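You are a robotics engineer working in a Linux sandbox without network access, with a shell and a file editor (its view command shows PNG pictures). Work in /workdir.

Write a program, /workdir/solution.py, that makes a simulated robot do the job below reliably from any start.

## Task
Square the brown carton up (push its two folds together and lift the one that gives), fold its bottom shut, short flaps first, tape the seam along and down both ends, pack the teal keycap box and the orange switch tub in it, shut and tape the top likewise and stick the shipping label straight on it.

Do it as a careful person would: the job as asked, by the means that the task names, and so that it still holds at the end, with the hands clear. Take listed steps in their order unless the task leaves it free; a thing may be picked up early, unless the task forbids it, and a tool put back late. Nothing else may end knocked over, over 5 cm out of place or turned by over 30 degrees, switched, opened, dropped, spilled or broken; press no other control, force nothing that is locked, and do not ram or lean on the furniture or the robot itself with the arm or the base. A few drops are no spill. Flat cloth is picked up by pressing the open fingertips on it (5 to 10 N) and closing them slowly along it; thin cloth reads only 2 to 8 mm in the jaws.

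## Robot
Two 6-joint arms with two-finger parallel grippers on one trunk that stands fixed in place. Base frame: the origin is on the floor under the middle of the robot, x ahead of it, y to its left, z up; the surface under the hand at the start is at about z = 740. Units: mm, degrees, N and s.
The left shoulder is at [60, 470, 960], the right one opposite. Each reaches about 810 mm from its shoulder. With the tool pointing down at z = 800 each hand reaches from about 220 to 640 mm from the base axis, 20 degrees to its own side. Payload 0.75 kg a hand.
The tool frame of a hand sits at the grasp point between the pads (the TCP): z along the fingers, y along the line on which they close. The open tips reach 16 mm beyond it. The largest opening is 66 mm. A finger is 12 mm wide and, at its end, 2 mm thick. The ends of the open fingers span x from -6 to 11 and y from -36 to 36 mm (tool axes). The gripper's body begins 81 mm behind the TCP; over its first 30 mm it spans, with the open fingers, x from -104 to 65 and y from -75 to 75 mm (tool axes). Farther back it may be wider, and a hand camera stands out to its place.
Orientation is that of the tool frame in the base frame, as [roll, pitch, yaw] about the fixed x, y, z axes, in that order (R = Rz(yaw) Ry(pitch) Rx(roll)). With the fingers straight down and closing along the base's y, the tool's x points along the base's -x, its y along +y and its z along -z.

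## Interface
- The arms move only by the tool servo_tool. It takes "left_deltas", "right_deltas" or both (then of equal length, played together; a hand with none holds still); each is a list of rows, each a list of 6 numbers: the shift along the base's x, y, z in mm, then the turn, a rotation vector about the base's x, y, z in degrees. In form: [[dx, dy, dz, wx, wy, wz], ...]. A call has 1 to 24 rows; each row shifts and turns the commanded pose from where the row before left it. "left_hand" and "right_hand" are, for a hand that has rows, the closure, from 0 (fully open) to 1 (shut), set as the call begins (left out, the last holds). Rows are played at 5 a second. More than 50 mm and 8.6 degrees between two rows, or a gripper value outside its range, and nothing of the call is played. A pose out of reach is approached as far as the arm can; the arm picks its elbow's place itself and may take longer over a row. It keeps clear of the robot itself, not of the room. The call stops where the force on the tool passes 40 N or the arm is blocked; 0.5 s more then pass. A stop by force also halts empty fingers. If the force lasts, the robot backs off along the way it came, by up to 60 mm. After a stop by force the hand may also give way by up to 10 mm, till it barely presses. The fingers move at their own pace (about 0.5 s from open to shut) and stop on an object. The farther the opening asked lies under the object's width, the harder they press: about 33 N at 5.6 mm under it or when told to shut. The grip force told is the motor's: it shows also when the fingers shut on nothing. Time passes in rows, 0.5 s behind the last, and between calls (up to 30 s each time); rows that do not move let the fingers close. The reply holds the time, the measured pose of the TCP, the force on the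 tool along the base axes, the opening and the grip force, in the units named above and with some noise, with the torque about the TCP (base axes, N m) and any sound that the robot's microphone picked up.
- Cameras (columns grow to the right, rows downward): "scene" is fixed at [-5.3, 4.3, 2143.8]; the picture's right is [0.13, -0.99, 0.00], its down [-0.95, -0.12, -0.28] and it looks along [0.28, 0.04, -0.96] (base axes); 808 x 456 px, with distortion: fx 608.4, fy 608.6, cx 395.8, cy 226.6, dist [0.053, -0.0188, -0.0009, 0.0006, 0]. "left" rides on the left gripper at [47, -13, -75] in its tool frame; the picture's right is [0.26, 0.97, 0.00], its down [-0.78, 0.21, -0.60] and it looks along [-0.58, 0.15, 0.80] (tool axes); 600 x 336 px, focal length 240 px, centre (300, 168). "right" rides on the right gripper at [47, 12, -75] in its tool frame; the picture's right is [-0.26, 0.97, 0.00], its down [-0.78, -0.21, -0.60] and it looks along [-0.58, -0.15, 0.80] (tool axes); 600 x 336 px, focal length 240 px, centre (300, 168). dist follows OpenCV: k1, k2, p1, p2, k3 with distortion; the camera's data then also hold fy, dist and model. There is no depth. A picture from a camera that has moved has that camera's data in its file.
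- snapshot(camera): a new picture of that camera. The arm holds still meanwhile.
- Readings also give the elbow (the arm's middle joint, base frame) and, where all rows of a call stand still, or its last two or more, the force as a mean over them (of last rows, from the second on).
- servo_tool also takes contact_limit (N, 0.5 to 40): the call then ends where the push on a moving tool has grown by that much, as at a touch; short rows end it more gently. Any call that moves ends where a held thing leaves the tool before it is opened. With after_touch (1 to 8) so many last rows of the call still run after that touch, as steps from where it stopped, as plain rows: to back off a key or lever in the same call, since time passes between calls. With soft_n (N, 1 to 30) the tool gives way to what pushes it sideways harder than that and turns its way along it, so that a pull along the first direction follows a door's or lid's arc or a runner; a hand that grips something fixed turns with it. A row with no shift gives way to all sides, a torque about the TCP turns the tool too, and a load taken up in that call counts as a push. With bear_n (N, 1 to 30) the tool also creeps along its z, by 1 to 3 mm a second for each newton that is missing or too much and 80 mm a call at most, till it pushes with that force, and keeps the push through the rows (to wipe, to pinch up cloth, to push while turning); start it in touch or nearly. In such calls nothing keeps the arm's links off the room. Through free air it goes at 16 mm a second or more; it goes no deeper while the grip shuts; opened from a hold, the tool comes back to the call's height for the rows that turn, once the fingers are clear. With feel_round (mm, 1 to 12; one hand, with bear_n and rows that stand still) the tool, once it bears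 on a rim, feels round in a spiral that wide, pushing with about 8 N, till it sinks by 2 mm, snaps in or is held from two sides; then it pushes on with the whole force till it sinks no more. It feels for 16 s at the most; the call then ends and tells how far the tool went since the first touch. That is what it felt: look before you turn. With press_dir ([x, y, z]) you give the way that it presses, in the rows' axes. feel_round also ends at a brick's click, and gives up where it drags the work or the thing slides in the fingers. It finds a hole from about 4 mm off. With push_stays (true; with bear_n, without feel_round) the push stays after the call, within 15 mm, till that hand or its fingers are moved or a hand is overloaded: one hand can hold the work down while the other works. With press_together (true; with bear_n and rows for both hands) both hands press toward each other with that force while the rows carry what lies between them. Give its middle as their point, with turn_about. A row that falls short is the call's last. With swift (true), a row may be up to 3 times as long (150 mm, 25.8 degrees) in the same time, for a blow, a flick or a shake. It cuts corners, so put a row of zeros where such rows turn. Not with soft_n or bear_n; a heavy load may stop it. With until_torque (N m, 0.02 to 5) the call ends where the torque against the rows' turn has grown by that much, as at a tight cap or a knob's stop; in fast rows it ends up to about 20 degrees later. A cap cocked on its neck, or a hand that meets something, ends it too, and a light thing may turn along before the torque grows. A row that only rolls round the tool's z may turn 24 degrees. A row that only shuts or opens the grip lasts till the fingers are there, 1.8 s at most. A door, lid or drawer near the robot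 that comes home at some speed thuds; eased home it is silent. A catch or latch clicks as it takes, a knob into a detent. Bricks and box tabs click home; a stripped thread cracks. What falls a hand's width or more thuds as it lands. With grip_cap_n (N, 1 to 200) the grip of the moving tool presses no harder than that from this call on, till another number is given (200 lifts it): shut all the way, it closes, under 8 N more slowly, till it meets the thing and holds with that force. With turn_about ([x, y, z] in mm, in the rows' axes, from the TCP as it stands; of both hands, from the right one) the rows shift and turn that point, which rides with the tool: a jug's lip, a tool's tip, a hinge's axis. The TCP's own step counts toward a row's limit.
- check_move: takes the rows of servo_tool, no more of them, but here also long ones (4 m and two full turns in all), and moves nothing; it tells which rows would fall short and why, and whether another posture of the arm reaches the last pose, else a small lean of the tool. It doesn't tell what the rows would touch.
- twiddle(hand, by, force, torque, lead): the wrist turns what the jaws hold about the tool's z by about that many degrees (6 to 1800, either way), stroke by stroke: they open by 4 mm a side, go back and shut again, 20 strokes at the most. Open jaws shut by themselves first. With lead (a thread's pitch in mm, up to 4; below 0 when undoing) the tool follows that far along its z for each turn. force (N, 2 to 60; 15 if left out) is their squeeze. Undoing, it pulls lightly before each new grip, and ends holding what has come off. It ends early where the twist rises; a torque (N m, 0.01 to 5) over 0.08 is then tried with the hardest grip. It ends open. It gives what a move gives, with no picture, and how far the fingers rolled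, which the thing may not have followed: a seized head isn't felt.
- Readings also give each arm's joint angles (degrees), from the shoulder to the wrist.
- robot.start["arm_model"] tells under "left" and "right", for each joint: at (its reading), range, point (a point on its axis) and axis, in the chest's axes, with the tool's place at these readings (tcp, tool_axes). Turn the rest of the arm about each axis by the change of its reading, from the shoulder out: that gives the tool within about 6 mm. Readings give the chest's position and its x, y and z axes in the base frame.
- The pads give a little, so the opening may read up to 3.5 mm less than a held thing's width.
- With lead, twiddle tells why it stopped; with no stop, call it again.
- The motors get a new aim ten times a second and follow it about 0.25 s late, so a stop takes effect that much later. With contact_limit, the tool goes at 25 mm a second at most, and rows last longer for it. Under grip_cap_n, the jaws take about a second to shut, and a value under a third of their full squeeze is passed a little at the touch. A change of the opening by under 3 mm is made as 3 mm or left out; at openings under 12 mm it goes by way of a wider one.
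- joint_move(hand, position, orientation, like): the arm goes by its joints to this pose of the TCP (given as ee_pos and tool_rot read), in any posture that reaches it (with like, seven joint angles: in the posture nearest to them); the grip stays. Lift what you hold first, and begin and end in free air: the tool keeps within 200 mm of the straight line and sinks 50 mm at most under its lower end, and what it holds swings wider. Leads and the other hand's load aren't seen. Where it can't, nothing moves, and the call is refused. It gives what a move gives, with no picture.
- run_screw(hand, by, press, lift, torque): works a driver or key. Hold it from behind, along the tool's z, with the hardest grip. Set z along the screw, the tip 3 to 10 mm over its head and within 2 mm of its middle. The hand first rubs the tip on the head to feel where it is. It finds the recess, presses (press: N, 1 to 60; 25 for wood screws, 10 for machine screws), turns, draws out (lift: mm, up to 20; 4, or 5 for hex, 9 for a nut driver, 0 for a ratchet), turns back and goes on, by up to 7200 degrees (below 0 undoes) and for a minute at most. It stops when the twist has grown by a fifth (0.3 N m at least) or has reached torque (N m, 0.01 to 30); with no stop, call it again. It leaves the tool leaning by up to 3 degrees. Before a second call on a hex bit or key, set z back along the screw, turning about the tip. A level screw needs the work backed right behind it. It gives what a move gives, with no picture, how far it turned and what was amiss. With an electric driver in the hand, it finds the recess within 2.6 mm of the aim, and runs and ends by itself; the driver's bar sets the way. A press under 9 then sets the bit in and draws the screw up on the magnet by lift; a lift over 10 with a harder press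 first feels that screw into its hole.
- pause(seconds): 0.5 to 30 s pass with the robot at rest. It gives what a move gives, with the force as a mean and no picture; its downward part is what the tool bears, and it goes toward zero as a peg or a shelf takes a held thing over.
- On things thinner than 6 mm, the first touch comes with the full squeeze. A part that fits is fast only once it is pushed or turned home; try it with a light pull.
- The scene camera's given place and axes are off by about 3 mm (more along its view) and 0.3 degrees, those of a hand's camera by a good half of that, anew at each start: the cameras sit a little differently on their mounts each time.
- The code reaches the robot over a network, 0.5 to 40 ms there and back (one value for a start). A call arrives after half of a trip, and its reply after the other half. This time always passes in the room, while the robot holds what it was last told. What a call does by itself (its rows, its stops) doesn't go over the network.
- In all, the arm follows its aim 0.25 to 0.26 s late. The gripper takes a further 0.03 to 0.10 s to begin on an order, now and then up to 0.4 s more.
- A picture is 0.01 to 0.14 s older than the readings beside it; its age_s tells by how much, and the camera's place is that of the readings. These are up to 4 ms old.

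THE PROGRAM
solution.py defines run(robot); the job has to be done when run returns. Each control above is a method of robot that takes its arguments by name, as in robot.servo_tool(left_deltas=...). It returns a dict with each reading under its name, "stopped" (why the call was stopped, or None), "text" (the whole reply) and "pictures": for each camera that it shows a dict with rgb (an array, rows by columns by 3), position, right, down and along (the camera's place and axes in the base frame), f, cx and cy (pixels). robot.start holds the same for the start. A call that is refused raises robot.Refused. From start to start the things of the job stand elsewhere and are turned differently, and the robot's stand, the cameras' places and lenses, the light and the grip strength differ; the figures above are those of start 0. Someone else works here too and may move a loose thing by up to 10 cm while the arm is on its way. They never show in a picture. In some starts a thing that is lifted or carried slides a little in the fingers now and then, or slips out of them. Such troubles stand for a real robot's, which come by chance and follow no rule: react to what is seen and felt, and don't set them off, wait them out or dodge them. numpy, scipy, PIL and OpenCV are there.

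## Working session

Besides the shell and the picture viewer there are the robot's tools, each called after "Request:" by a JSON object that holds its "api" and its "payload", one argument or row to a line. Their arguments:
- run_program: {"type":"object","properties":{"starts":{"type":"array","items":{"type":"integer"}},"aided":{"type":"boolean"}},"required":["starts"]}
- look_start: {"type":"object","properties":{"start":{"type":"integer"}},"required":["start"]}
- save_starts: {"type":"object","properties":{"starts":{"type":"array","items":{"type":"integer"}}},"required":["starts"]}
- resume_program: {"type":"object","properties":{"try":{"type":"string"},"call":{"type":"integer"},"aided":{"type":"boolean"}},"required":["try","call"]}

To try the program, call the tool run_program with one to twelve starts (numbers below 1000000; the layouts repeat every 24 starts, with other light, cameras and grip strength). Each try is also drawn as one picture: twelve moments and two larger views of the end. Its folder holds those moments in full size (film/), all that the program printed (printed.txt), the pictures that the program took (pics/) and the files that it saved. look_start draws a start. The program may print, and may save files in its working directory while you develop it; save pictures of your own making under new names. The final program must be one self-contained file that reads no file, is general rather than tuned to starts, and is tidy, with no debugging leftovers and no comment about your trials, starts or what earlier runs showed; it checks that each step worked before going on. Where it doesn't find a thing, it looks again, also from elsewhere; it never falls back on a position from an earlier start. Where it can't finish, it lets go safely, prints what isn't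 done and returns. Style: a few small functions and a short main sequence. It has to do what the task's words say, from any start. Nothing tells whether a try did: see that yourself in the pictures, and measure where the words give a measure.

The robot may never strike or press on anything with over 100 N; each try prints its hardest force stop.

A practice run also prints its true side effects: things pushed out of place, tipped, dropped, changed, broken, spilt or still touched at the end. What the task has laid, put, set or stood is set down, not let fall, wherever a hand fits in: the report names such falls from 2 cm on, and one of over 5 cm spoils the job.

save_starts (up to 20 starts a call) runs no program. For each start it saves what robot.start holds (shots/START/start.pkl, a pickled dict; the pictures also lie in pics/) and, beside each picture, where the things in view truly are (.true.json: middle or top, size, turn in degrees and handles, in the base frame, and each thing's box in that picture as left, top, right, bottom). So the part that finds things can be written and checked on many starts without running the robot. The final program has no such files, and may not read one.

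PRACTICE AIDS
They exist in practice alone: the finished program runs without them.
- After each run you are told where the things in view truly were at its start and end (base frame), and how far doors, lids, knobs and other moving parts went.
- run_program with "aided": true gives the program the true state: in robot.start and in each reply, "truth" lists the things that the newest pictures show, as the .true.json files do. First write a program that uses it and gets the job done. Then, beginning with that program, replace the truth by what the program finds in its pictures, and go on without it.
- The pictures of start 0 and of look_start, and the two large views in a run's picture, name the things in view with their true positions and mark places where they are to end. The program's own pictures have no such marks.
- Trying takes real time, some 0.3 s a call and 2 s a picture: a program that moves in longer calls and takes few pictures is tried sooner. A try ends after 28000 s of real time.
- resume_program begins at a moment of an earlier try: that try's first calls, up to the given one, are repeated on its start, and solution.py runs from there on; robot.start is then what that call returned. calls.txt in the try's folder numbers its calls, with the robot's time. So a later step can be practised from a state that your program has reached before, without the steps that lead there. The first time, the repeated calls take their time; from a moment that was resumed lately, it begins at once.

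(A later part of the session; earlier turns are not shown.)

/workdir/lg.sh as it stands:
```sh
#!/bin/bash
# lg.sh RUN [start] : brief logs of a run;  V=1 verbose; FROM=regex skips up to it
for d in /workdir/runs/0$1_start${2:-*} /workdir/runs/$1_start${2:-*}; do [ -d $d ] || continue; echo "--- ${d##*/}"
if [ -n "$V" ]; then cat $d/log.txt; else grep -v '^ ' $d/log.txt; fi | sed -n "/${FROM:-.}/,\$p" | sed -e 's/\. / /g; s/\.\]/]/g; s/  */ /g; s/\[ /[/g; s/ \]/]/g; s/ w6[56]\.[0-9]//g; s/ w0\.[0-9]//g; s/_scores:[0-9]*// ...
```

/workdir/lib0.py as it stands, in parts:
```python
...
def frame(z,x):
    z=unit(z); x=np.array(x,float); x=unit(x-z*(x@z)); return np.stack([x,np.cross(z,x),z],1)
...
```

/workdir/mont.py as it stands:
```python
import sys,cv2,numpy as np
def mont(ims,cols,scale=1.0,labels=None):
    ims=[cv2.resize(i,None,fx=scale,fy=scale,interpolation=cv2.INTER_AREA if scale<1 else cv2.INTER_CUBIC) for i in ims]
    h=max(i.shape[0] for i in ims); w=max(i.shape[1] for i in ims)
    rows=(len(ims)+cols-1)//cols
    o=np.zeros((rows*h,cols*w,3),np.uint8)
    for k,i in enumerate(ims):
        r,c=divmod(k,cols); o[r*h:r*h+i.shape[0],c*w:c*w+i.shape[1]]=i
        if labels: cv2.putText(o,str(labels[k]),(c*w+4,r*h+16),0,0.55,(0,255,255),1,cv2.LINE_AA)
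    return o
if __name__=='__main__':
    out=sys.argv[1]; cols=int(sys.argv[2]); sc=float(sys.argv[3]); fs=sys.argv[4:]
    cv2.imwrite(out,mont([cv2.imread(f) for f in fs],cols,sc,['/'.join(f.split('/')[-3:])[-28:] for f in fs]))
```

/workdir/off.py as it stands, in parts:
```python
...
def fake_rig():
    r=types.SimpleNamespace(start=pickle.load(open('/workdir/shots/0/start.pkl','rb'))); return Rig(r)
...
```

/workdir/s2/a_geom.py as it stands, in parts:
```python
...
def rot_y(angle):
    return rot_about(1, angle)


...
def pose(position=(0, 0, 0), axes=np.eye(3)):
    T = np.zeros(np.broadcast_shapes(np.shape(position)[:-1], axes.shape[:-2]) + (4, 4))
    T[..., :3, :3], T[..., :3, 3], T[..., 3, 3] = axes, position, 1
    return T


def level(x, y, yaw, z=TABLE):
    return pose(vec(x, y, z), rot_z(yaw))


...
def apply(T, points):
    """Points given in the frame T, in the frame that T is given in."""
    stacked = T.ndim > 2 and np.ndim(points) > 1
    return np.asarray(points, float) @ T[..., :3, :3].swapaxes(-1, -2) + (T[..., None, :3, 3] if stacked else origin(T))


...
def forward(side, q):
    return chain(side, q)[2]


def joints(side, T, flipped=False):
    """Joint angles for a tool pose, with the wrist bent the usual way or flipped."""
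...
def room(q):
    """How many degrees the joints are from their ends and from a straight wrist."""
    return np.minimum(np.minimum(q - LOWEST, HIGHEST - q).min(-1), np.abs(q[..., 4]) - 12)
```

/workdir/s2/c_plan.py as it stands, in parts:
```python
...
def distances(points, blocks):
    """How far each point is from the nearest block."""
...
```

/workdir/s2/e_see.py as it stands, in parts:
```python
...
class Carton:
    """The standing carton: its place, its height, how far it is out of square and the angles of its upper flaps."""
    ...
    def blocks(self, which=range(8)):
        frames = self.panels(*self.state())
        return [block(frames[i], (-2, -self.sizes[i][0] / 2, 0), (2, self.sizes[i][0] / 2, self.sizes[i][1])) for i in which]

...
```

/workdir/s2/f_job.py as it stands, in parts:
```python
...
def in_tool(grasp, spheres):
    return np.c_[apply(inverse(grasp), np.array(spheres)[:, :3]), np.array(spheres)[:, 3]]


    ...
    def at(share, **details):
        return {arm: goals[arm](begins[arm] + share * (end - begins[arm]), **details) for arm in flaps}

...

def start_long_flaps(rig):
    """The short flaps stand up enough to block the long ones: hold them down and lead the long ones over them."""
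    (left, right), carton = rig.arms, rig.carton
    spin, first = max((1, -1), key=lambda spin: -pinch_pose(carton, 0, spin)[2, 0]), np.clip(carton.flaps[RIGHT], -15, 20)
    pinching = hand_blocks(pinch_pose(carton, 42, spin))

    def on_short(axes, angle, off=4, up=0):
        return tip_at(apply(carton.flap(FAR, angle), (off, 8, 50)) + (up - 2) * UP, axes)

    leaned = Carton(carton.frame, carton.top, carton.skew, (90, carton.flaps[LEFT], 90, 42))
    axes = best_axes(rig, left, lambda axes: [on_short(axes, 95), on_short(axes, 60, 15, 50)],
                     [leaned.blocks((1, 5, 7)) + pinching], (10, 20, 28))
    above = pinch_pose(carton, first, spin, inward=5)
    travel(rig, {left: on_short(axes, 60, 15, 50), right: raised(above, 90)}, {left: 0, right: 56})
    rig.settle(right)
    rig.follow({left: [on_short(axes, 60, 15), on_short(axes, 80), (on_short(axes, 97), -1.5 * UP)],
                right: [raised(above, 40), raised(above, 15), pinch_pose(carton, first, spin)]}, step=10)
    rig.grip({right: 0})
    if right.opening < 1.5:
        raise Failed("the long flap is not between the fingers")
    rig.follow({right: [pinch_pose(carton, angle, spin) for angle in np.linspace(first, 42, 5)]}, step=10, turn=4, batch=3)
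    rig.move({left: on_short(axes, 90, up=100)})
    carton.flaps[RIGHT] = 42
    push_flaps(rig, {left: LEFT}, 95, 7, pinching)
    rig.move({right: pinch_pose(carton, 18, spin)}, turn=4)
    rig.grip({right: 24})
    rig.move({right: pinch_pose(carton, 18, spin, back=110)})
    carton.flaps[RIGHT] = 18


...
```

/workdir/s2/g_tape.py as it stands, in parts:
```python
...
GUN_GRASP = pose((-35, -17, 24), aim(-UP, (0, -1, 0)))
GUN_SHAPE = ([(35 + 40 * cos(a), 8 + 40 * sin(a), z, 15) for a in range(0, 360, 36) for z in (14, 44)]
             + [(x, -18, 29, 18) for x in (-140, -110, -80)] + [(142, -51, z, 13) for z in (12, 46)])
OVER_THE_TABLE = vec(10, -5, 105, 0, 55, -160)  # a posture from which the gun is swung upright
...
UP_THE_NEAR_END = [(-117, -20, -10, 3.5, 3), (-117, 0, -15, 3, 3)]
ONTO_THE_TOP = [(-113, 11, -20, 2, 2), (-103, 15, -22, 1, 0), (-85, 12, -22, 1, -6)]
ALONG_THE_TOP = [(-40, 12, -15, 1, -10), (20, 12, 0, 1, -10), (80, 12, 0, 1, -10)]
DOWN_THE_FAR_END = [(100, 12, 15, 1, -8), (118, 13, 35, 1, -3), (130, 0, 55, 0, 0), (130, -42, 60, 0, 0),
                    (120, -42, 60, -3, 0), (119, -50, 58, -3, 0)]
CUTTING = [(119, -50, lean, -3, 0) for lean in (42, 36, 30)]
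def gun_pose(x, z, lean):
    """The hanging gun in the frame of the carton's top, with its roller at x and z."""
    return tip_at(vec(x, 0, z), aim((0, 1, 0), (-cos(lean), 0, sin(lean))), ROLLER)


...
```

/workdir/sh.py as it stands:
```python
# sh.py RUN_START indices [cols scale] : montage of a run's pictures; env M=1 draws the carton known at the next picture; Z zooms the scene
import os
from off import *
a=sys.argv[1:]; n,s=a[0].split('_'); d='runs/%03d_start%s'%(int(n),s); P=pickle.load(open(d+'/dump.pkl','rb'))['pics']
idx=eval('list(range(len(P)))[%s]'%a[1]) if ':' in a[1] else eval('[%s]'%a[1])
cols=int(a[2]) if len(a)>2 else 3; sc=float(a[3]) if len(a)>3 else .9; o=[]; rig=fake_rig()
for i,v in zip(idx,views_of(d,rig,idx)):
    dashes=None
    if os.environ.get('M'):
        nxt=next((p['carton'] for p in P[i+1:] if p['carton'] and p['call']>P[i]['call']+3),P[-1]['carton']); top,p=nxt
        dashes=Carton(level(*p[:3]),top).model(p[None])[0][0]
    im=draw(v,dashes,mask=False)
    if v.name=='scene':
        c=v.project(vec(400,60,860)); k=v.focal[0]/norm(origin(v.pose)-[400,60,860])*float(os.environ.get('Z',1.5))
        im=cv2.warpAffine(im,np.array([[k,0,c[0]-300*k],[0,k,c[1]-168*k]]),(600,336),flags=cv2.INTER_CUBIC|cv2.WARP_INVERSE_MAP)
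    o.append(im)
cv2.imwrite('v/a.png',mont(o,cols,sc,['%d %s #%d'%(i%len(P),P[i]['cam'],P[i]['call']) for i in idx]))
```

```bash
cd /workdir; FROM="STAGE clear_table" W=150 ./lg.sh 69 1 | grep -v "^site\|^slide\|^find"; for s in 0 3 4 5 6; do FROM="STAGE survey" W=190 ./lg.sh 69 $s | grep -v "^site\|^slide" | tail -9; done
```

```text
--- 069_start1
== clear_table call 111 t 162 cpu 26
fold miss [1.9 -0.7] span 373.2
fold miss [1.7 -0.9] span 360.5
fold miss [1.8 -0.9] span 359.5
gain 10.8
carton #174 P31 q0.32 [371 143 84 11 29 -4 2 -4] true [372 144 83 10 29 -3 -0 -1]
== square_up call 175 t 273 cpu 32
carton #191 P34 q0.39 [377 147 85 3 73 -2 87 -4] true [377 147 85 3 73 -1 87 -1]
carton #203 P37 q0.33 [342 52 34 3 74 -1 85 -1] true [342 51 33 2 73 -2 87 -1]
carton #234 P40 q0.34 [346 50 32 3 82 3 85 18] true [346 49 31 1 78 2 84 18]
carton #260 P43 q0.35 [349 47 30 3 92 46 83 20] true [348 47 29 2 88 45 87 18]
carton #274 P46 q0.35 [347 47 27 3 93 50 87 46] true [346 47 27 2 88 49 88 47]
== fold_bottom call 275 t 439 cpu 46
== gun call 291 t 469 cpu 48
true slip [9.1 -1.4 -0.6] [1.3 0.8 0.7 1.2 0.5 -0.4]
carton #313 P54 q0.00 [346 47 27 2 90 90 90 90] true [346 47 28 2 90 90 90 90]
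cut: snap
carton #358 P57 q0.28 [348 53 31 2 85 110 85 93] true [347 53 30 2 90 90 90 90]
== tape_seam call 359 t 581 cpu 51
carton #373 P60 q0.31 [343 52 0 2 87 156 87 105] true [342 52 -0 2 90 90 90 90]
carton #389 P63 q0.32 [347 51 1 -3 1 -2 -2 3] true [345 52 2 -2 -0 -0 0 1]
== turn_over call 390 t 653 cpu 57
carton #402 P66 q0.30 [345 51 33 -2 -2 -1 3 0] true [346 51 33 -2 -0 -1 0 1]
carton #416 P69 q0.30 [345 53 33 -1 0 -37 1 -41] true [344 53 33 -3 -0 -38 0 -39]
== fill call 466 t 756 cpu 65
carton #472 P78 q0.30 [337 49 34 -1 -1 -40 0 -42] true [337 49 33 -2 -0 -38 -0 -39]
carton #488 P81 q0.36 [338 48 32 -2 93 -38 72 -40] true [337 48 33 -3 89 -38 71 -39]
carton #502 P84 q0.36 [340 44 32 -3 91 -16 73 1] true [339 45 32 -2 88 -14 71 1]
carton #532 P87 q0.35 [348 44 25 -2 89 -6 74 14] true [348 45 25 -2 86 -5 71 12]
carton #562 P90 q0.35 [362 42 20 -3 89 38 85 16] true [361 41 21 -1 84 36 86 15]
carton #576 P93 q0.36 [357 42 19 1 91 46 83 46] true [358 42 19 -1 87 46 87 45]
== fold_top call 577 t 938 cpu 81
== gun call 594 t 969 cpu 81
true slip [2 -0.2 1.2] [1 0.4 0.6 2.1 0.7 -0.2]
carton #615 P101 q0.00 [358 42 19 -1 90 90 90 90] true [358 42 19 -1 90 90 90 90]
cut: snap
carton #661 P104 q0.31 [357 42 19 -1 85 155 82 114] true [357 42 20 -0 90 90 90 90]
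== tape_seam call 662 t 1079 cpu 85
== stick_label call 714 t 1144 cpu 86
== park call 717 t 1149 cpu 86
== fold_top call 608 t 963 cpu 83
find tape gun m0.29 q0.35 [440 510] 17 err [0.3 1.1] -0.1
find tape gun m0.79 q0.39 [441 508] 16 err [1 -0.5] -0.4
find tape gun m0.31 q0.35 [440 510] 17 err [0.7 1] -0.0
== gun call 651 t 1030 cpu 88
true slip [37 -4.7 -4.2] [-2.7 -0.1 0.2 -2.7 -0.8 -0.7]
carton #672 P114 q0.00 [373 4 9 0 90 90 90 90] true [373 4 9 -1 90 89 90 89]
[76.1 3.8 105.8 -179.5 -17.2 171.9]
TROUBLE run the left arm does not reach [185 -37 1035] #672 [('rows_needed', 255), ('leg', 248)]
find flat carton m0.84 q0.33 [400 197] -114 err [-1.6 -0.7] -0.1
find flat carton m0.76 q0.30 [374 86] -98 err [-1.1 -0.4] 0.3
fold miss [0.9 -1.7] span 372.6
fold miss [1.6 -0.6] span 360.6
fold miss [1.9 -0.8] span 360.1
gain 10.2
carton #175 P31 q0.24 [371 150 87 11 34 1 -1 -2] true [371 151 85 9 32 -3 0 -1]
== square_up call 176 t 266 cpu 29
TROUBLE run a move was stopped: stopped in row 6 (left hand): the force on the tool passed its limit at 40 N (the readings are from after the stop); the commanded pose is now the measured on
find flat carton m0.11 q0.09 [504 520] 179 err [-506.5 -0.3] -75.6
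TROUBLE push_folds the flat carton is not to be seen #214 [('place_flat', 1271), ('locate', 910)]
find flat carton m0.07 q0.03 [683 360] -166 err [-398.9 213.7] -61.2
find flat carton m0.12 q0.09 [527 518] 9 err [-510.8 22.3] 114.5
TROUBLE push_folds the flat carton is not to be seen #245 [('place_flat', 1271), ('locate', 910)]
find flat carton m0.06 q0.03 [703 374] -175 err [-416.9 229.3] -70.3
find flat carton m0.12 q0.09 [505 521] 179 err [-507.8 0.3] -75.8
TROUBLE push_folds the flat carton is not to be seen #276 [('place_flat', 1271), ('locate', 910)]
TROUBLE run the flat carton is not to be seen #276 [('place_flat', 1271), ('locate', 910)]
find flat carton m0.83 q0.30 [364 84] -99 err [-0.5 -1.6] -0.3
fold miss [1.1 -2.5] span 378.4
fold miss [-0.6 0.6] span 378.1
fold miss [-0.6 0.4] span 361.4
fold miss [-0.1 0.4] span 360.8
gain 11.3
TROUBLE push_folds a move was stopped: out of reach #180 [('push_folds', 1314)]
[69.3 64.7 15.1 -26.5 88.9 74.7]
TROUBLE run the right arm does not reach [366 85 912] #183 [('rows_needed', 255), ('leg', 248)]
carton #269 P45 q0.34 [380 -2 20 4 88 45 83 19] true [380 -2 21 1 88 46 86 18]
carton #283 P48 q0.36 [380 -1 20 3 89 49 85 47] true [379 -2 20 1 88 50 88 47]
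== fold_bottom call 284 t 446 cpu 47
find tape gun m0.49 q0.38 [412 615] 10 err [-0.5 1.6] -0.5
== gun call 303 t 493 cpu 49
true slip [34.2 -9.7 -2.9] [-2.3 -0.5 0.2 -2.5 -1.2 -0.6]
carton #324 P56 q0.00 [379 -2 20 1 90 90 90 90] true [298 -71 18 1 88 57 88 44]
[74.1 8.7 97.9 174.3 -17.5 179.4]
TROUBLE run the left arm does not reach [219 -64 1050] #333 [('rows_needed', 255), ('leg', 248)]
```

```bash
cd /workdir; V=1 FROM="STAGE square_up" W=190 ./lg.sh 69 3 | head -12; ./lg.sh 69 4 | sed -n '8,26p'; V=1 FROM="STAGE gun" W=170 ./lg.sh 69 6 | grep -v PIC | head -30; ./lg.sh 69 0 | grep "slip\|cut"; ./lg.sh 69 5 | grep "site\|TROUBLE\|find sw"
```

```text
--- 069_start3
== square_up call 176 t 266 cpu 29
 plan pusher:1387 l 19
 plan pusher:1387 r 17
 #177 push_flaps:1402 l[382 258 1027] e[-1 0 0] F[1 0 3] bw=99 lbf=31 lw=80 rw=80
 #178 push_flaps:1402 r[350 0 1024] e[-1 -1 -1] F[-2 -5 -1] bw=99 lbf=31 lw=80 rw=80
 #179 push_flaps:1403 l[382 258 976] e[0 2 0] F[0 0 3] r[352 2 973] e[0 0 -2] F[0 1 3] bw=99 lbf=31 lw=80 rw=80
 #180 push_flaps:1404 l[378 231 956] e[0 -5 77] F[0 5 9] r[366 45 968] e[0 -16 90] F[-6 -14 -1] bw=104 fbf=-10 lbf=42 lw=75 rbf=15 rw=75
 #181 push_flaps:1404 l[382 222 939] e[5 -14 61] F[0 6 22] r[379 75 947] e[14 13 70] F[-4 -14 9] bbf=-14 btf=6 bw=104 fbf=-25 ftf=-4 lbf=64 lw=76 rbf=50 rw=76
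 #182 push_flaps:1404 l[397 222 935] e[20 -14 57] F[0 1 2] r[389 80 937] e[24 18 60] F[-4 -7 0] STOP stopped in row 6 (left hand): the force on the tool passed its limit at 40 N (the reading
TROUBLE run a move was stopped: stopped in row 6 (left hand): the force on the tool passed its limit at 40 N (the readings are from after the stop); the commanded pose is now the measured on
 #183 PIC 34 scene
== survey call 69 t 110 cpu 23
find keycap box m0.51 q0.22 [418 -229] -143 err [-2 -1.4] 0.4
find switch tub m0.78 q0.28 [464 -49] -5 err [-0.4 -0.4] 0.0
== clear_table call 107 t 154 cpu 24
find flat carton m0.88 q0.26 [499 221] -53 err [0.6 1.9] 0.8
site squaring [411 70] -100 [16, 4, 11, 11] score -2 here -1014
slide clearance 36.0 11 15 [501 220 -53] [456 145 -61] [411 70 -100]
find flat carton m0.90 q0.29 [473 159] -54 err [-0.4 1.9] 1.0
site squaring [411 70] -100 [16, 4, 11, 11] score -2 here -1013
slide clearance 36.0 7 10 [471 160 -54] [411 85 -92]
find flat carton m0.90 q0.28 [424 95] -86 err [-1 -0.9] -0.2
site squaring [411 70] -100 [16, 4, 11, 11] score -2 here -1003
slide clearance 55.0 3 3 [426 100 -86]
find flat carton m0.90 q0.32 [414 70] -100 err [-0.9 -0.8] -0.3
site squaring [411 70] -100 [16, 4, 11, 11] score -2 here -1001
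slide clearance 55.0 2 1 [411 70 -100]
find flat carton m0.87 q0.32 [413 70] -100 err [-0.8 -0.9] 0.0
site squaring [411 70] -100 [16, 4, 11, 11] score -2 here -7
slide clearance 55.0 2 1 [411 70 -100]
--- 069_start6
== gun call 303 t 493 cpu 49
 #304 measure_gun:1579 l[185 -77 1139] e[-6 0 -3] F[1 0 -1] w21.9 bbf=43 bw=91 fbf=49 lbf=87 rbf=87 rw=88
 #305 measure_gun:1580 l[195 -77 1143] e[5 0 1] F[-1 7 -4] w21.9 bbf=43 bw=91 fbf=49 lbf=87 rbf=87 rw=88
 #306 measure_gun:1580 l[188 -78 1140] e[-3 -1 -2] F[1 -9 -4] w21.9 bbf=43 bw=91 fbf=49 lbf=87 rbf=87 rw=88
 #307 measure_gun:1580 l[190 -76 1142] e[0 0 0] F[2 -9 -3] w21.9 bbf=43 bw=91 fbf=49 lbf=87 rbf=87 rw=88
 plan measure_gun:1583 r 17
 #308 measure_gun:1583 r[304 -194 1124] e[-2 0 -1] F[-7 -2 -2] bbf=43 bw=91 fbf=49 lbf=87 rbf=87 rw=88
 #309 measure_gun:1583 bbf=43 bw=91 fbf=49 lbf=87 rbf=87 rw=88
 plan measure_gun:1583 r 20
 #312 measure_gun:1583 r[124 -221 1158] e[-1 1 -2] F[0 3 3] bbf=43 bw=91 fbf=49 lbf=87 rbf=87 rw=88
 #313 measure_gun:1583 bbf=43 bw=91 fbf=49 lbf=87 rbf=87 rw=88
true slip [34.2 -9.7 -2.9] [-2.3 -0.5 0.2 -2.5 -1.2 -0.6]
 plan hold_flaps:1593 r 20
 route hold_flaps:1594 r 4 16
 #316 hold_flaps:1594 r[429 14 1002] e[-3 0 2] F[0 2 2] bbf=43 bw=91 fbf=49 lbf=87 rbf=87 rw=88
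 #317 hold_flaps:1595 r[430 15 984] e[-3 0 4] F[1 2 3] bbf=43 bw=91 fbf=49 lbf=87 rbf=87 rw=88
 #318 hold_flaps:1596 r[432 15 977] e[0 0 -3] F[-8 -10 -2] bbf=43 bw=91 fbf=49 lbf=87 rbf=87 rw=88
 #319 hold_flaps:1596 r[434 14 981] e[2 -1 1] F[-8 -11 -3] bbf=43 bw=91 fbf=49 lbf=87 rbf=87 rw=88
 #320 hold_flaps:1596 r[433 14 978] e[1 0 -2] F[9 11 1] bbf=43 bw=91 fbf=49 lbf=87 rbf=87 rw=88
 #321 hold_flaps:1597 r[430 13 935] e[-2 -2 -10] F[1 0 2] bbf=43 bw=91 fbf=49 lbf=87 rbf=87 rw=88
 #322 hold_flaps:1598 r[429 10 902] e[-4 -4 -24] F[1 1 3] w55.8 bbf=43 bw=91 fbf=56 lbf=88 rbf=87 rw=88
carton #324 P56 q0.00 [379 -2 20 1 90 90 90 90] true [298 -71 18 1 88 57 88 44]
 #325 run_tape:1627 l[203 -76 1127] e[3 0 15] F[-1 7 -1] w22.2 bbf=66 bw=91 fbf=57 lbf=88 lw=88 rbf=88 rw=88
 roller (-140, 20, -6) [-134 -6 36] -7
 #326 run_tape:1627 l[200 -80 1097] e[-10 -7 47] F[-2 -5 21] w22.8 bbf=90 bw=91 fbf=57 lbf=90 lw=88 rbf=90 rw=88
 roller (-130, -42, -6) [-143 -25 5] -6
 #327 run_tape:1628 l[198 -78 1092] e[-12 -5 42] F[-7 -2 26] w23.4 bbf=90 bw=91 fbf=57 lbf=90 lw=88 rbf=90 rw=88
 #328 run_tape:1628 l[199 -77 1090] e[-10 -5 41] F[-4 0 26] w23.1 bbf=90 bw=91 fbf=57 lbf=90 lw=88 rbf=90 rw=88
 #329 run_tape:1628 l[199 -77 1090] e[-10 -5 40] F[-6 -1 28] w23.1 bbf=90 bw=91 fbf=57 lbf=90 lw=88 rbf=90 rw=88
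true slip [13.3 -1.2 1] [-3 -1.1 0.1 -3.7 -1.5 -0.9]
cut: snap
true slip [37 -4.7 -4.2] [-2.7 -0.1 0.2 -2.7 -0.8 -0.7]
find switch tub m0.75 q0.41 [362 66] 0 err [0.9 -0.8] 0.0
TROUBLE set_aside a move was stopped: stopped in row 4 (right hand): the held thing left the tool; the commanded pose is now the measured one #78 [('set_aside', 1151), ('carry', 1114)]
find switch tub m0.49 q0.25 [362 66] -13 err [0.8 0.7] 0.0
site squaring [363 85] -100 [16, 18, 11, 11] score -1 here -1009
site squaring [363 85] -100 [16, 18, 11, 11] score -1 here -1008
site squaring [363 85] -100 [16, 18, 11, 11] score -1 here -1
TROUBLE push_folds a move was stopped: out of reach #180 [('push_folds', 1314)]
TROUBLE run the right arm does not reach [366 85 912] #183 [('rows_needed', 255), ('leg', 248)]
```

View /workdir/runs/069_start4/film.png

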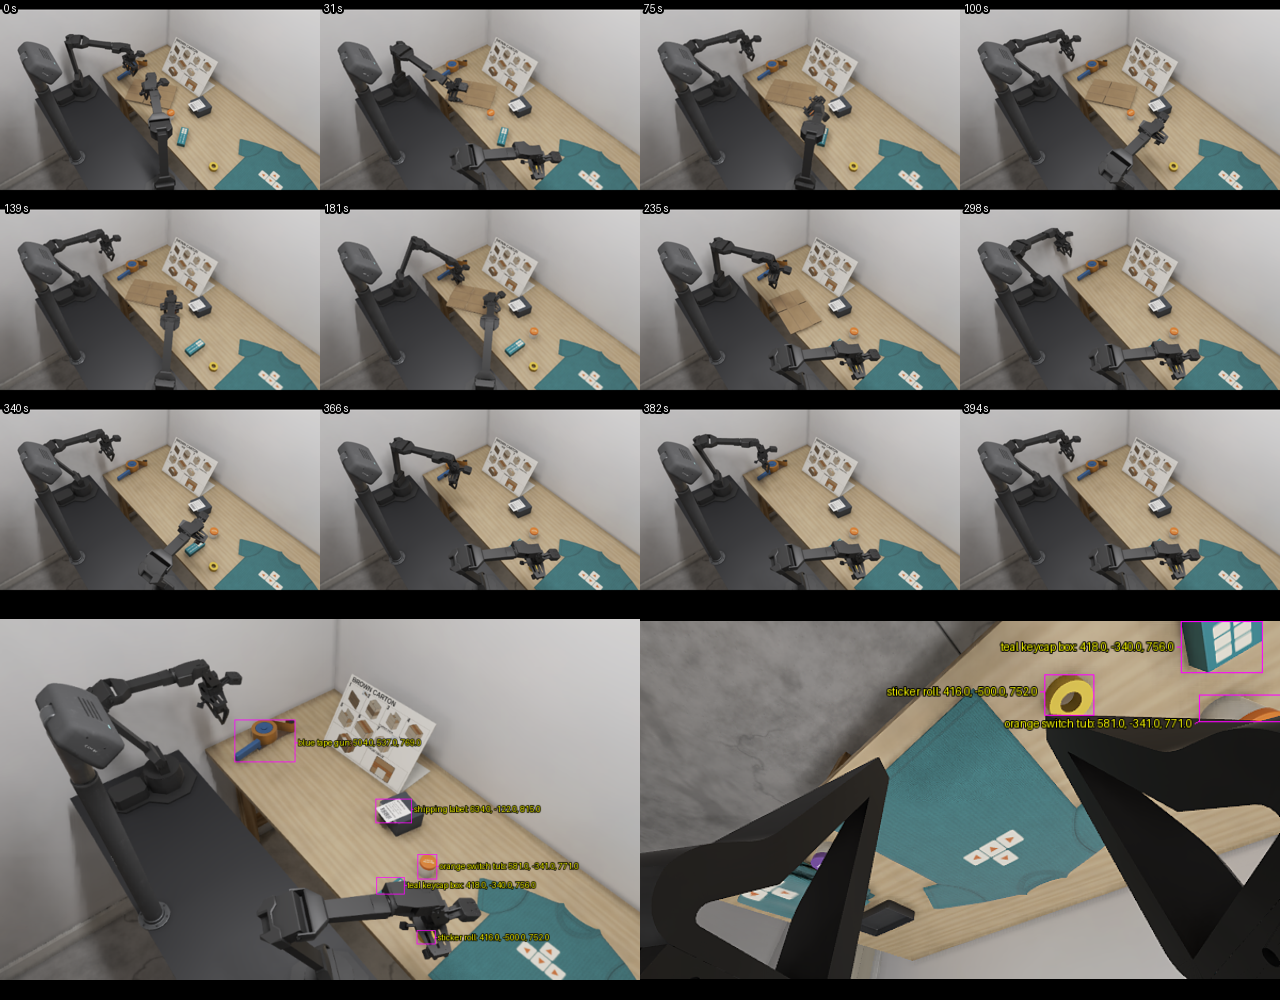

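```bash
cd /workdir; V=1 W=170 ./lg.sh 69 4 | sed -n '/#165/,/#190/p' | grep -v "plan\|route"; V=1 W=150 ./lg.sh 69 6 | sed -n '/STAGE fold_bottom/,/STAGE gun/p' | grep -v "plan\|route"; ls runs/069_start4/film; cat runs/069_start6/printed.txt
```

```text
 #165 place_flat:1271 bw=178
 #166 PIC 37 scene
 #167 PIC 38 left
find flat carton m0.90 q0.31 [413 68] -100 err [0.6 -0.3] 0.0
site squaring [411 70] -100 [16, 4, 11, 11] score -2 here -2
 #168 push_folds:1292 l[453 272 825] e[2 2 1] F[1 0 2] bw=178
 #169 push_folds:1292 r[385 -95 840] e[0 3 4] F[-5 -5 1] bw=178
 #170 push_folds:1293 l[452 272 765] e[1 2 1] F[1 0 2] r[387 -95 780] e[1 3 4] F[0 1 2] bw=178
 #171 push_folds:1294 l[452 271 754] e[1 2 3] F[-3 1 8] r[386 -96 766] e[0 2 3] F[0 0 5] bw=178
 #172 push_folds:1298 l[451 272 766] e[1 4 -1] F[4 -1 -3] r[386 -94 786] e[0 2 2] F[0 0 -3] bw=178
 #173 push_folds:1300 l[450 261 757] e[0 2 0] F[-3 1 2] r[390 -86 778] e[3 2 4] F[-4 -6 2] bw=178
fold miss [-0.3 -4] span 372.3
 #174 push_folds:1317 l[451 267 757] e[0 0 -1] F[4 -3 -2] r[387 -94 775] e[1 2 3] F[5 5 -3] bw=178
 #175 push_folds:1298 l[450 267 765] e[-1 0 -1] F[6 -1 -4] r[386 -96 781] e[0 0 1] F[3 4 -4] bw=178
 #176 push_folds:1300 l[448 262 756] e[-1 2 -1] F[-5 1 2] r[390 -87 774] e[3 1 4] F[-5 -5 1] bw=178
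fold miss [0.8 0.6] span 373.6
 #177 push_folds:1300 l[447 255 757] e[-1 1 0] F[-5 6 3] r[390 -82 772] e[2 1 2] F[-6 -11 2] bw=178
fold miss [0.5 1.6] span 361.0
 #178 push_folds:1300 l[449 254 756] e[1 0 -1] F[-1 23 3] r[389 -82 771] e[0 1 1] F[-7 -25 5] bw=178
fold miss [1 2.4] span 361.1
 #179 push_folds:1317 l[450 267 760] e[-1 0 0] F[5 -2 -3] r[388 -93 778] e[2 4 3] F[5 5 -5] bw=178
 #180 push_folds:1298 l[450 268 767] e[-1 0 -1] F[5 -3 -5] r[387 -95 784] e[1 1 2] F[4 4 -4] bw=178
 #181 push_folds:1300 l[449 262 757] e[0 3 -1] F[-6 3 3] r[390 -87 776] e[2 1 4] F[-5 -6 2] bw=178
fold miss [0.1 -2.1] span 374.1
 #182 push_folds:1300 l[448 254 758] e[0 1 0] F[-6 6 4] r[389 -80 776] e[1 2 4] F[-7 -11 5] bw=178
fold miss [-0.5 -2.1] span 359.6
 #183 push_folds:1300 l[424 206 761] e[-24 -48 4] F[-3 2 2] r[370 -47 786] e[-18 35 14] F[-5 -6 2] bw=178
fold miss [-4.4 -10.9] span 277.6
TROUBLE push_folds the fingers slid over the folds #183 [('push_folds', 1304)]
 #184 withdraw:1013 l[422 205 761] e[-26 -48 3] F[-5 1 2] w19.9 bw=178
 #185 withdraw:1014 l[425 227 821] e[-7 -8 -3] F[0 -3 -8] w20.5 bw=178
 #186 withdraw:1013 r[371 -41 790] e[-18 41 18] F[0 0 4] w64.5 bw=178
 #187 withdraw:1014 r[363 -64 857] e[-3 5 2] F[5 7 -3] bw=178
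 #188 park:666 r[277 -569 1005] e[0 2 0] F[5 -1 2] bw=178
 #189 place_flat:1271 l[313 127 1030] e[-1 2 -1] F[0 0 -4] ['heard: thud, thud, thud, thud'] 
 #190 place_flat:1271 
00_0s.png
01_31s.png
02_75s.png
03_100s.png
04_139s.png
05_181s.png
06_235s.png
07_298s.png
08_340s.png
09_366s.png
10_382s.png
11_394s.png
```

```bash
cd /workdir; V=1 W=150 ./lg.sh 69 6 | sed -n '/== fold_bottom/,/== gun/p' | grep -v "plan\|route" | cut -c1-75; python3 sh.py 69_6 48,51,53,54,55,56 3 0.9
```

```text
== fold_bottom call 284 t 446 cpu 47
 #285 park:666 r[278 -569 1002] e[1 2 -3] F[4 -2 1] bbf=47 bw=91 fbf=49 lbf
 #286 take_gun:1548 l[446 487 949] e[64 -104 61] F[7 0 0] 
 #287 take_gun:1548 l[382 591 887] e[0 0 -1] F[6 2 -1] 
 #288 take_gun:1548 
 #289 PIC 51 scene
 #290 PIC 52 left
find tape gun m0.49 q0.38 [412 615] 10 err [-0.5 1.6] -0.5
 #291 take_gun:1549 l[381 593 806] e[0 1 -2] F[1 0 2] w50.1 
 #292 take_gun:1550 l[381 591 808] e[0 -1 -1] F[0 0 -3] w50.1 
 #293 take_gun:1551 l[382 591 764] e[1 -1 1] F[0 0 2] w50.1 
 #294 take_gun:1552 l[381 591 764] e[0 -1 0] F[-1 0 4] w21.9 
 #295 take_gun:1556 l[381 589 860] e[0 -3 -3] F[0 0 -8] w21.9 
 #296 take_gun:1557 l[426 537 912] e[-40 140 -119] F[0 1 -9] w21.9 
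 #297 take_gun:1557 l[456 473 966] e[-10 75 -65] F[1 0 -7] w21.9 fbf=49
 #298 take_gun:1557 l[463 399 1025] e[-3 1 -5] F[2 0 -9] w21.9 fbf=49 lbf=8
 #299 take_gun:1557 l[463 397 1027] e[-3 -1 -3] F[1 0 -6] w21.9 fbf=49 lbf=
 #300 take_gun:1559 l[292 -1 1090] e[-2 2 -2] F[-1 7 -6] w21.9 bbf=45 bw=91
 #301 take_gun:1559 l[334 -11 1190] e[-6 -4 -3] F[-4 5 -4] w21.9 bbf=43 bw=
 #302 take_gun:1559 l[203 -72 1183] e[-5 -2 2] F[0 5 -4] w21.9 bbf=43 bw=91
 #303 stage:1922 bbf=43 bw=91 fbf=49 lbf=87 rbf=87 rw=88
== gun call 303 t 493 cpu 49
```

View /workdir/v/a.png

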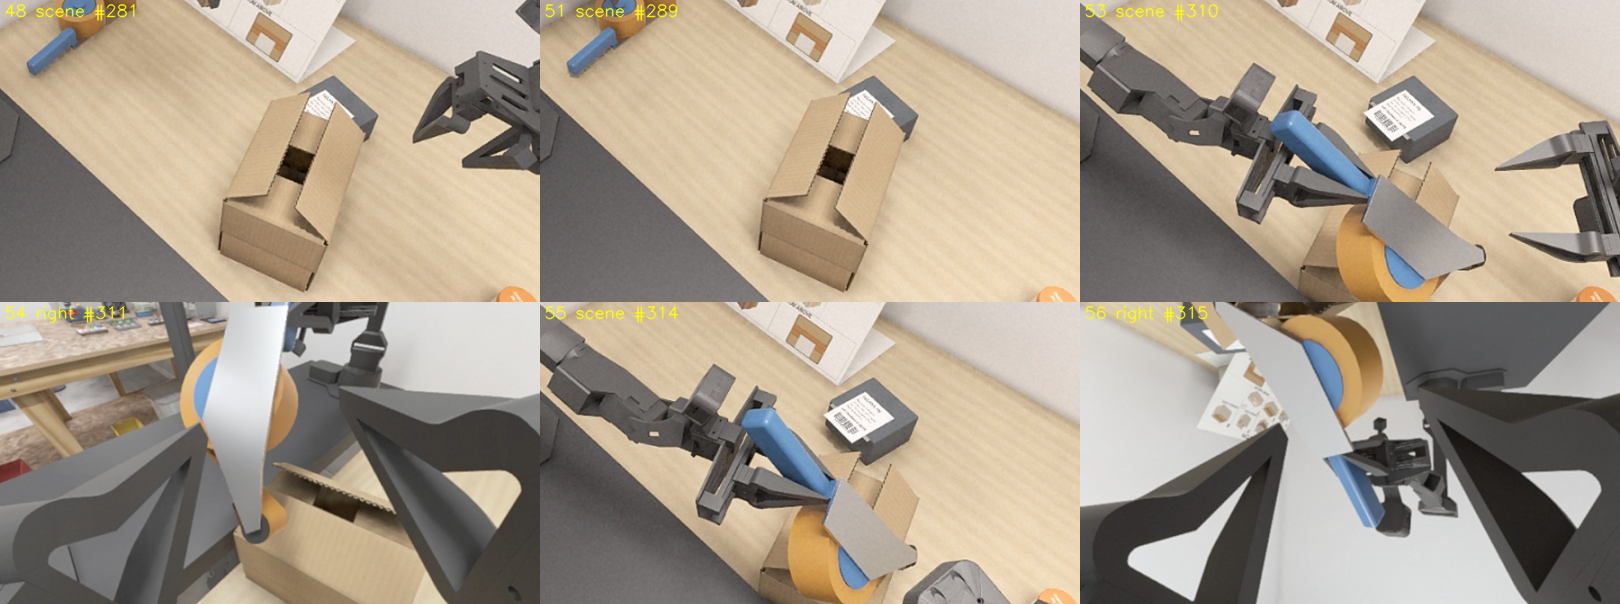

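```bash
cd /workdir; cat > t1.py <<'E'
from off import *
rig=fake_rig(); arm=rig.left
for site,top in (((380,-1,20),170),((346,47,27),170),((373,4,9),98)):
    c=Carton(level(*site),top,0,(88,50,88,50))
    hanging = c.frame @ gun_pose(-150, 265 - top, 0) @ GUN_GRASP
    g=joints(1,hanging,True); print(site,'goal',g)
    for slip in (0,15):
      S=in_tool(GUN_GRASP@pose(axes=rot_y(slip)),GUN_SHAPE); out=[]
      for s in np.linspace(0,1,9):
        q=OVER_THE_TABLE+(g-OVER_THE_TABLE)*s; P=apply(forward(1,q),S[:,:3]); i=(P[:,2]-S[:,3]).argmin()
        out.append('%s:%d'%(np.int32(P[i]),(distances(P,c.blocks())-S[:,3]).min()))
      print(' ',slip,' '.join(out))
    print('  room by slip',[(s,int(room(joints(1,c.frame@np.array([gun_pose(*at[:3]) for at in [(-140,20,-6),(-130,-42,-6)]+UP_THE_NEAR_END+ONTO_THE_TOP+ALONG_THE_TOP+DOWN_THE_FAR_END+CUTTING])@GUN_GRASP@pose(axes=rot_y(s)),True)).min())) for s in range(-40,41,10)])
E
python3 t1.py;  V=1 W=110 ./lg.sh 69 0 | sed -n '/== fold_top/,/== gun/p' | grep -v "plan\|route" | tail -15
```

```text
(380, -1, 20) goal [ 77.1   2.1 102.5  26.2 -16.2 -25.3]
  0 [370 377 993]:275 [ 388  281 1003]:189 [ 390  187 1029]:135 [ 476  239 1024]:116 [ 452  172 1021]:106 [ 394   88 1022]:73 [ 440   77 1023]:59 [ 351    1 1005]:37 [ 245  -69 1005]:52
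  15 [ 363  380 1020]:287 [ 518  394 1019]:211 [ 507  314 1016]:161 [ 502  242 1013]:142 [ 460  155 1011]:92 [ 402   69 1017]:56 [ 457   35 1018]:51 [ 356  -10 1003]:39 [ 249  -81 1005]:52
  room by slip [(-40, 10), (-30, 21), (-20, 23), (-10, 22), (0, 18), (10, 3), (20, -7), (30, -4), (40, -4)]
(346, 47, 27) goal [ 84.2  -2.5 108.   55.4 -26.  -52.4]
  0 [370 377 993]:213 [ 381  270 1006]:127 [ 496  292 1032]:92 [ 461  204 1033]:99 [ 428  138 1033]:66 [ 363   63 1038]:68 [ 407   64 1038]:69 [ 319    9 1015]:46 [ 220  -37 1005]:52
  15 [ 363  380 1020]:227 [ 517  376 1019]:152 [ 500  283 1020]:119 [ 487  204 1022]:90 [ 436  119 1025]:55 [ 370   43 1035]:64 [ 413   53 1036]:67 [ 324   -1 1015]:47 [ 226  -48 1005]:52
  room by slip [(-40, 5), (-30, 16), (-20, 29), (-10, 35), (0, 21), (10, 5), (20, -3), (30, 7), (40, 5)]
(373, 4, 9) goal [ 71.6  -5.4 111.3 -31.1 -18.4  29.8]
  0 [370 377 993]:313 [395 299 999]:248 [ 411  218 1021]:205 [ 483  296 1031]:187 [ 465  235 1027]:207 [ 416  145 1026]:165 [ 455  133 1029]:140 [ 359   38 1007]:110 [ 227  -37 1005]:115
  15 [ 363  380 1020]:329 [ 384  305 1024]:269 [ 507  362 1023]:229 [ 491  288 1021]:211 [ 477  220 1017]:195 [ 427  127 1020]:149 [ 476   92 1024]:132 [ 363   26 1005]:108 [ 229  -49 1005]:115
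  room by slip [(-40, -4), (-30, 5), (-20, 5), (-10, 3), (0, -2), (10, -11), (20, -9), (30, -8), (40, -7)]
 #639 PIC 110 left
find tape gun m0.31 q0.35 [440 510] 17 err [0.7 1] -0.0
 #640 take_gun:1549 l[413 486 815] e[2 3 7] F[1 0 2] w49.9 ftf=44
 #641 take_gun:1550 l[412 484 806] e[0 1 -2] F[1 0 2] w49.9 ftf=44
 #642 take_gun:1550 l[410 484 808] e[-2 0 0] F[6 1 -3] w49.9 fbf=89 ftf=44
 #643 take_gun:1550 l[414 482 809] e[2 -1 1] F[-2 0 -3] w49.9 fbf=89 ftf=44
 #644 take_gun:1551 l[412 482 764] e[0 -1 0] F[0 1 3] w49.9 fbf=89 ftf=44
 #645 take_gun:1552 l[412 482 763] e[0 -1 -1] F[2 0 4] w21.8 fbf=89 ftf=44
 #646 take_gun:1556 l[412 482 861] e[0 -1 -2] F[0 0 -9] w21.8 ftf=44
 #647 take_gun:1557 l[468 397 1029] e[1 0 -2] F[0 0 -8] w21.8 ftf=44 rtf=87 rw=89
 #648 take_gun:1559 l[353 70 1086] e[-3 -1 -5] F[5 -7 -2] w21.8 btf=44 bw=90 fbf=89 ftf=44 ltf=87 lw=89 rbf=89
 #649 take_gun:1559 l[330 22 1183] e[-5 -4 -6] F[2 -5 -2] w21.8 btf=44 bw=90 fbf=89 ftf=44 ltf=87 lw=89 rtf=87
 #650 take_gun:1559 l[189 -34 1175] e[-3 -3 -7] F[2 -9 -4] w21.8 btf=44 bw=90 ftf=44 ltf=87 lw=89 rtf=87
 #651 stage:1922 btf=44 bw=90 ftf=44 ltf=87 lw=89 rtf=87
== gun call 651 t 1030 cpu 88
```

```bash
cd /workdir; V=1 W=175 ./lg.sh 69 1 | sed -n '/#203 P/,/#260 P/p' | grep -v "route\|PIC\|observe" | sed 's/start_long_flaps/slf/; s/push_flaps/pf/; s/ [lr]w=[0-9]*//g; s/ [fb]tf=-*[0-9]*//g'
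```

```text
carton #203 P37 q0.33 [342 52 34 3 74 -1 85 -1] true [342 51 33 2 73 -2 87 -1]
site taping [344 50] 33 [1, 6, 20, 17, 0, 20] score -3 here -3
 plan slf:1427 l 17
 #204 slf:1430 l[394 103 1006] e[0 0 1] F[-6 6 -1] bw=92 lbf=72 rbf=86
 #205 slf:1430 r[322 -46 1020] e[0 1 1] F[1 1 2] w55.8 bw=92 lbf=72 rbf=86
 #206 slf:1431 r[322 -46 1018] e[0 1 0] F[3 6 0] w55.8 bw=92 lbf=72 rbf=86
 #207 slf:1431 r[322 -49 1016] e[0 -2 -2] F[1 5 -1] w55.8 bw=92 lbf=72 rbf=86
 #208 slf:1431 r[324 -46 1022] e[1 1 3] F[0 0 -2] w55.8 bw=92 lbf=72 rbf=86
 #209 slf:1432 l[383 97 917] e[1 1 2] F[0 1 6] r[324 -50 932] e[-2 2 3] F[0 2 3] w55.8 bw=92 lbf=93 rbf=75
 #210 slf:1434 r[324 -51 930] e[-1 1 1] F[-1 1 5] w2.5 bw=92 lbf=96 rbf=79
 #211 slf:1437 r[324 -49 930] e[7 -10 7] F[-2 -6 0] w2.5 bbf=4 bw=91 lbf=96 rbf=79
 #212 slf:1437 r[322 -44 931] e[5 -5 8] F[-1 -5 0] w2.5 bbf=12 bw=90 lbf=98 rbf=79
 #213 slf:1437 r[321 -40 930] e[4 -1 7] F[0 -4 1] w2.8 bbf=22 bw=89 lbf=100 rbf=80
 #214 slf:1437 r[320 -37 928] e[3 2 5] F[0 -4 1] w2.8 bbf=33 bw=88 lbf=100 rbf=82
 #215 slf:1437 r[319 -37 926] e[2 2 3] F[0 -5 1] w2.8 bbf=37 bw=88 lbf=99 rbf=82
 #216 slf:1438 l[380 95 1020] e[-3 0 0] F[0 -1 -2] bbf=37 bw=88 lbf=88 rbf=83
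 plan pusher:1387 l 16
 #217 pf:1402 l[284 153 1018] e[0 1 -1] F[5 -4 0] bbf=37 bw=88 lbf=88 rbf=83
 #218 pf:1403 l[286 153 968] e[1 2 -1] F[1 0 3] bbf=37 bw=88 lbf=88 rbf=83
 #219 pf:1404 l[306 119 967] e[-25 37 50] F[-7 8 -1] bbf=39 bw=88 fbf=9 lbf=87 rbf=83
 #220 pf:1404 l[321 102 947] e[-9 20 30] F[-10 15 2] bbf=39 bw=88 fbf=14 lbf=87 rbf=84
 #221 pf:1404 l[332 95 915] e[2 13 -2] F[-11 20 11] bbf=41 bw=88 fbf=3 lbf=88 rbf=84
 #222 pf:1405 bbf=41 bw=88 fbf=3 lbf=88 rbf=84
 #223 pf:1406 l[313 110 967] e[-1 2 -3] F[3 -2 0] bbf=41 bw=89 fbf=9 lbf=86 rbf=85
 #224 pf:1408 l[314 109 1019] e[0 2 0] F[0 0 -3] bbf=41 bw=89 lbf=86 rbf=85
 #225 slf:1441 r[326 -45 932] e[4 0 4] F[1 5 0] w2.5 bbf=18 bw=91 lbf=78 rbf=84
 #226 slf:1442 r[325 -46 931] e[4 0 3] F[0 -2 -1] w24.5 bbf=18 bw=91 lbf=78 rbf=84
 #227 slf:1443 r[241 -73 993] e[2 1 -1] F[1 6 -1] w24.5 bbf=18 bw=91 lbf=78 rbf=84
carton #234 P40 q0.34 [346 50 32 3 82 3 85 18] true [346 49 31 1 78 2 84 18]
 plan slf:1427 l 17
 #235 slf:1430 l[402 98 1005] e[1 1 0] F[-6 6 -3] bbf=18 bw=91 lbf=78 rbf=84
 #236 slf:1430 r[322 -44 1017] e[1 -2 1] F[0 0 4] w55.5 bbf=18 bw=91 lbf=78 rbf=84
 #237 slf:1431 r[321 -41 1016] e[0 1 0] F[-1 -7 -2] w55.5 bbf=18 bw=91 lbf=78 rbf=84
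 #238 slf:1432 l[390 92 914] e[1 2 -1] F[1 0 4] r[324 -42 929] e[0 4 2] F[0 1 4] w55.5 bbf=18 bw=91 lbf=97 rbf=90
 #239 slf:1434 r[325 -43 927] e[2 3 0] F[0 0 4] w2.5 bbf=18 bw=92 lbf=98 rbf=86
 #240 slf:1437 r[324 -42 927] e[5 -3 4] F[-2 -8 1] w2.5 bbf=24 bw=91 lbf=98 rbf=87
 #241 slf:1437 r[322 -39 925] e[3 0 2] F[-1 -6 1] w2.5 bbf=32 bw=91 lbf=98 rbf=87
 #242 slf:1437 r[320 -37 923] e[1 2 0] F[-1 -7 1] w2.5 bbf=40 bw=91 lbf=98 rbf=87
 #243 slf:1438 l[388 91 1019] e[0 1 -2] F[1 0 -3] bbf=40 bw=91 lbf=84 rbf=87
 plan pusher:1387 l 16
 #244 pf:1402 l[293 147 1018] e[-2 0 -3] F[3 -4 0] bbf=40 bw=91 lbf=84 rbf=87
 #245 pf:1403 l[294 146 970] e[-2 1 -1] F[0 0 2] bbf=40 bw=91 lbf=84 rbf=87
 #246 pf:1404 l[315 114 968] e[-21 36 51] F[-5 8 0] bbf=40 bw=91 fbf=11 lbf=84 rbf=87
 #247 pf:1404 l[338 82 933] e[2 4 15] F[-4 8 8] bbf=41 bw=90 fbf=62 lbf=88 rbf=87
 #248 pf:1404 l[338 81 922] e[3 3 4] F[-3 7 9] bbf=41 bw=91 fbf=86 lbf=89 rbf=89
 #249 pf:1405 bbf=41 bw=91 fbf=89 lbf=89 rbf=89
 #250 pf:1406 l[319 105 968] e[-1 1 -2] F[4 -5 0] bbf=41 bw=92 fbf=45 lbf=88 rbf=88
 #251 pf:1408 l[319 105 1021] e[-1 1 0] F[0 0 -4] bbf=41 bw=92 fbf=44 lbf=88 rbf=88
 #252 slf:1441 r[327 -45 930] e[4 2 3] F[2 7 0] w2.5 bbf=18 bw=92 fbf=44 lbf=88 rbf=87
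 #253 slf:1442 r[327 -45 930] e[4 1 2] F[-1 -1 0] w24.5 bbf=18 bw=92 fbf=44 lbf=88 rbf=87
 #254 slf:1443 r[242 -69 994] e[3 2 -1] F[1 6 0] w24.5 bbf=18 bw=92 fbf=44 lbf=88 rbf=87
```

```bash
cd /workdir; python3 sh.py 69_3 31,32,33,34,35,36 3 0.9
```

```text
(no output)
```

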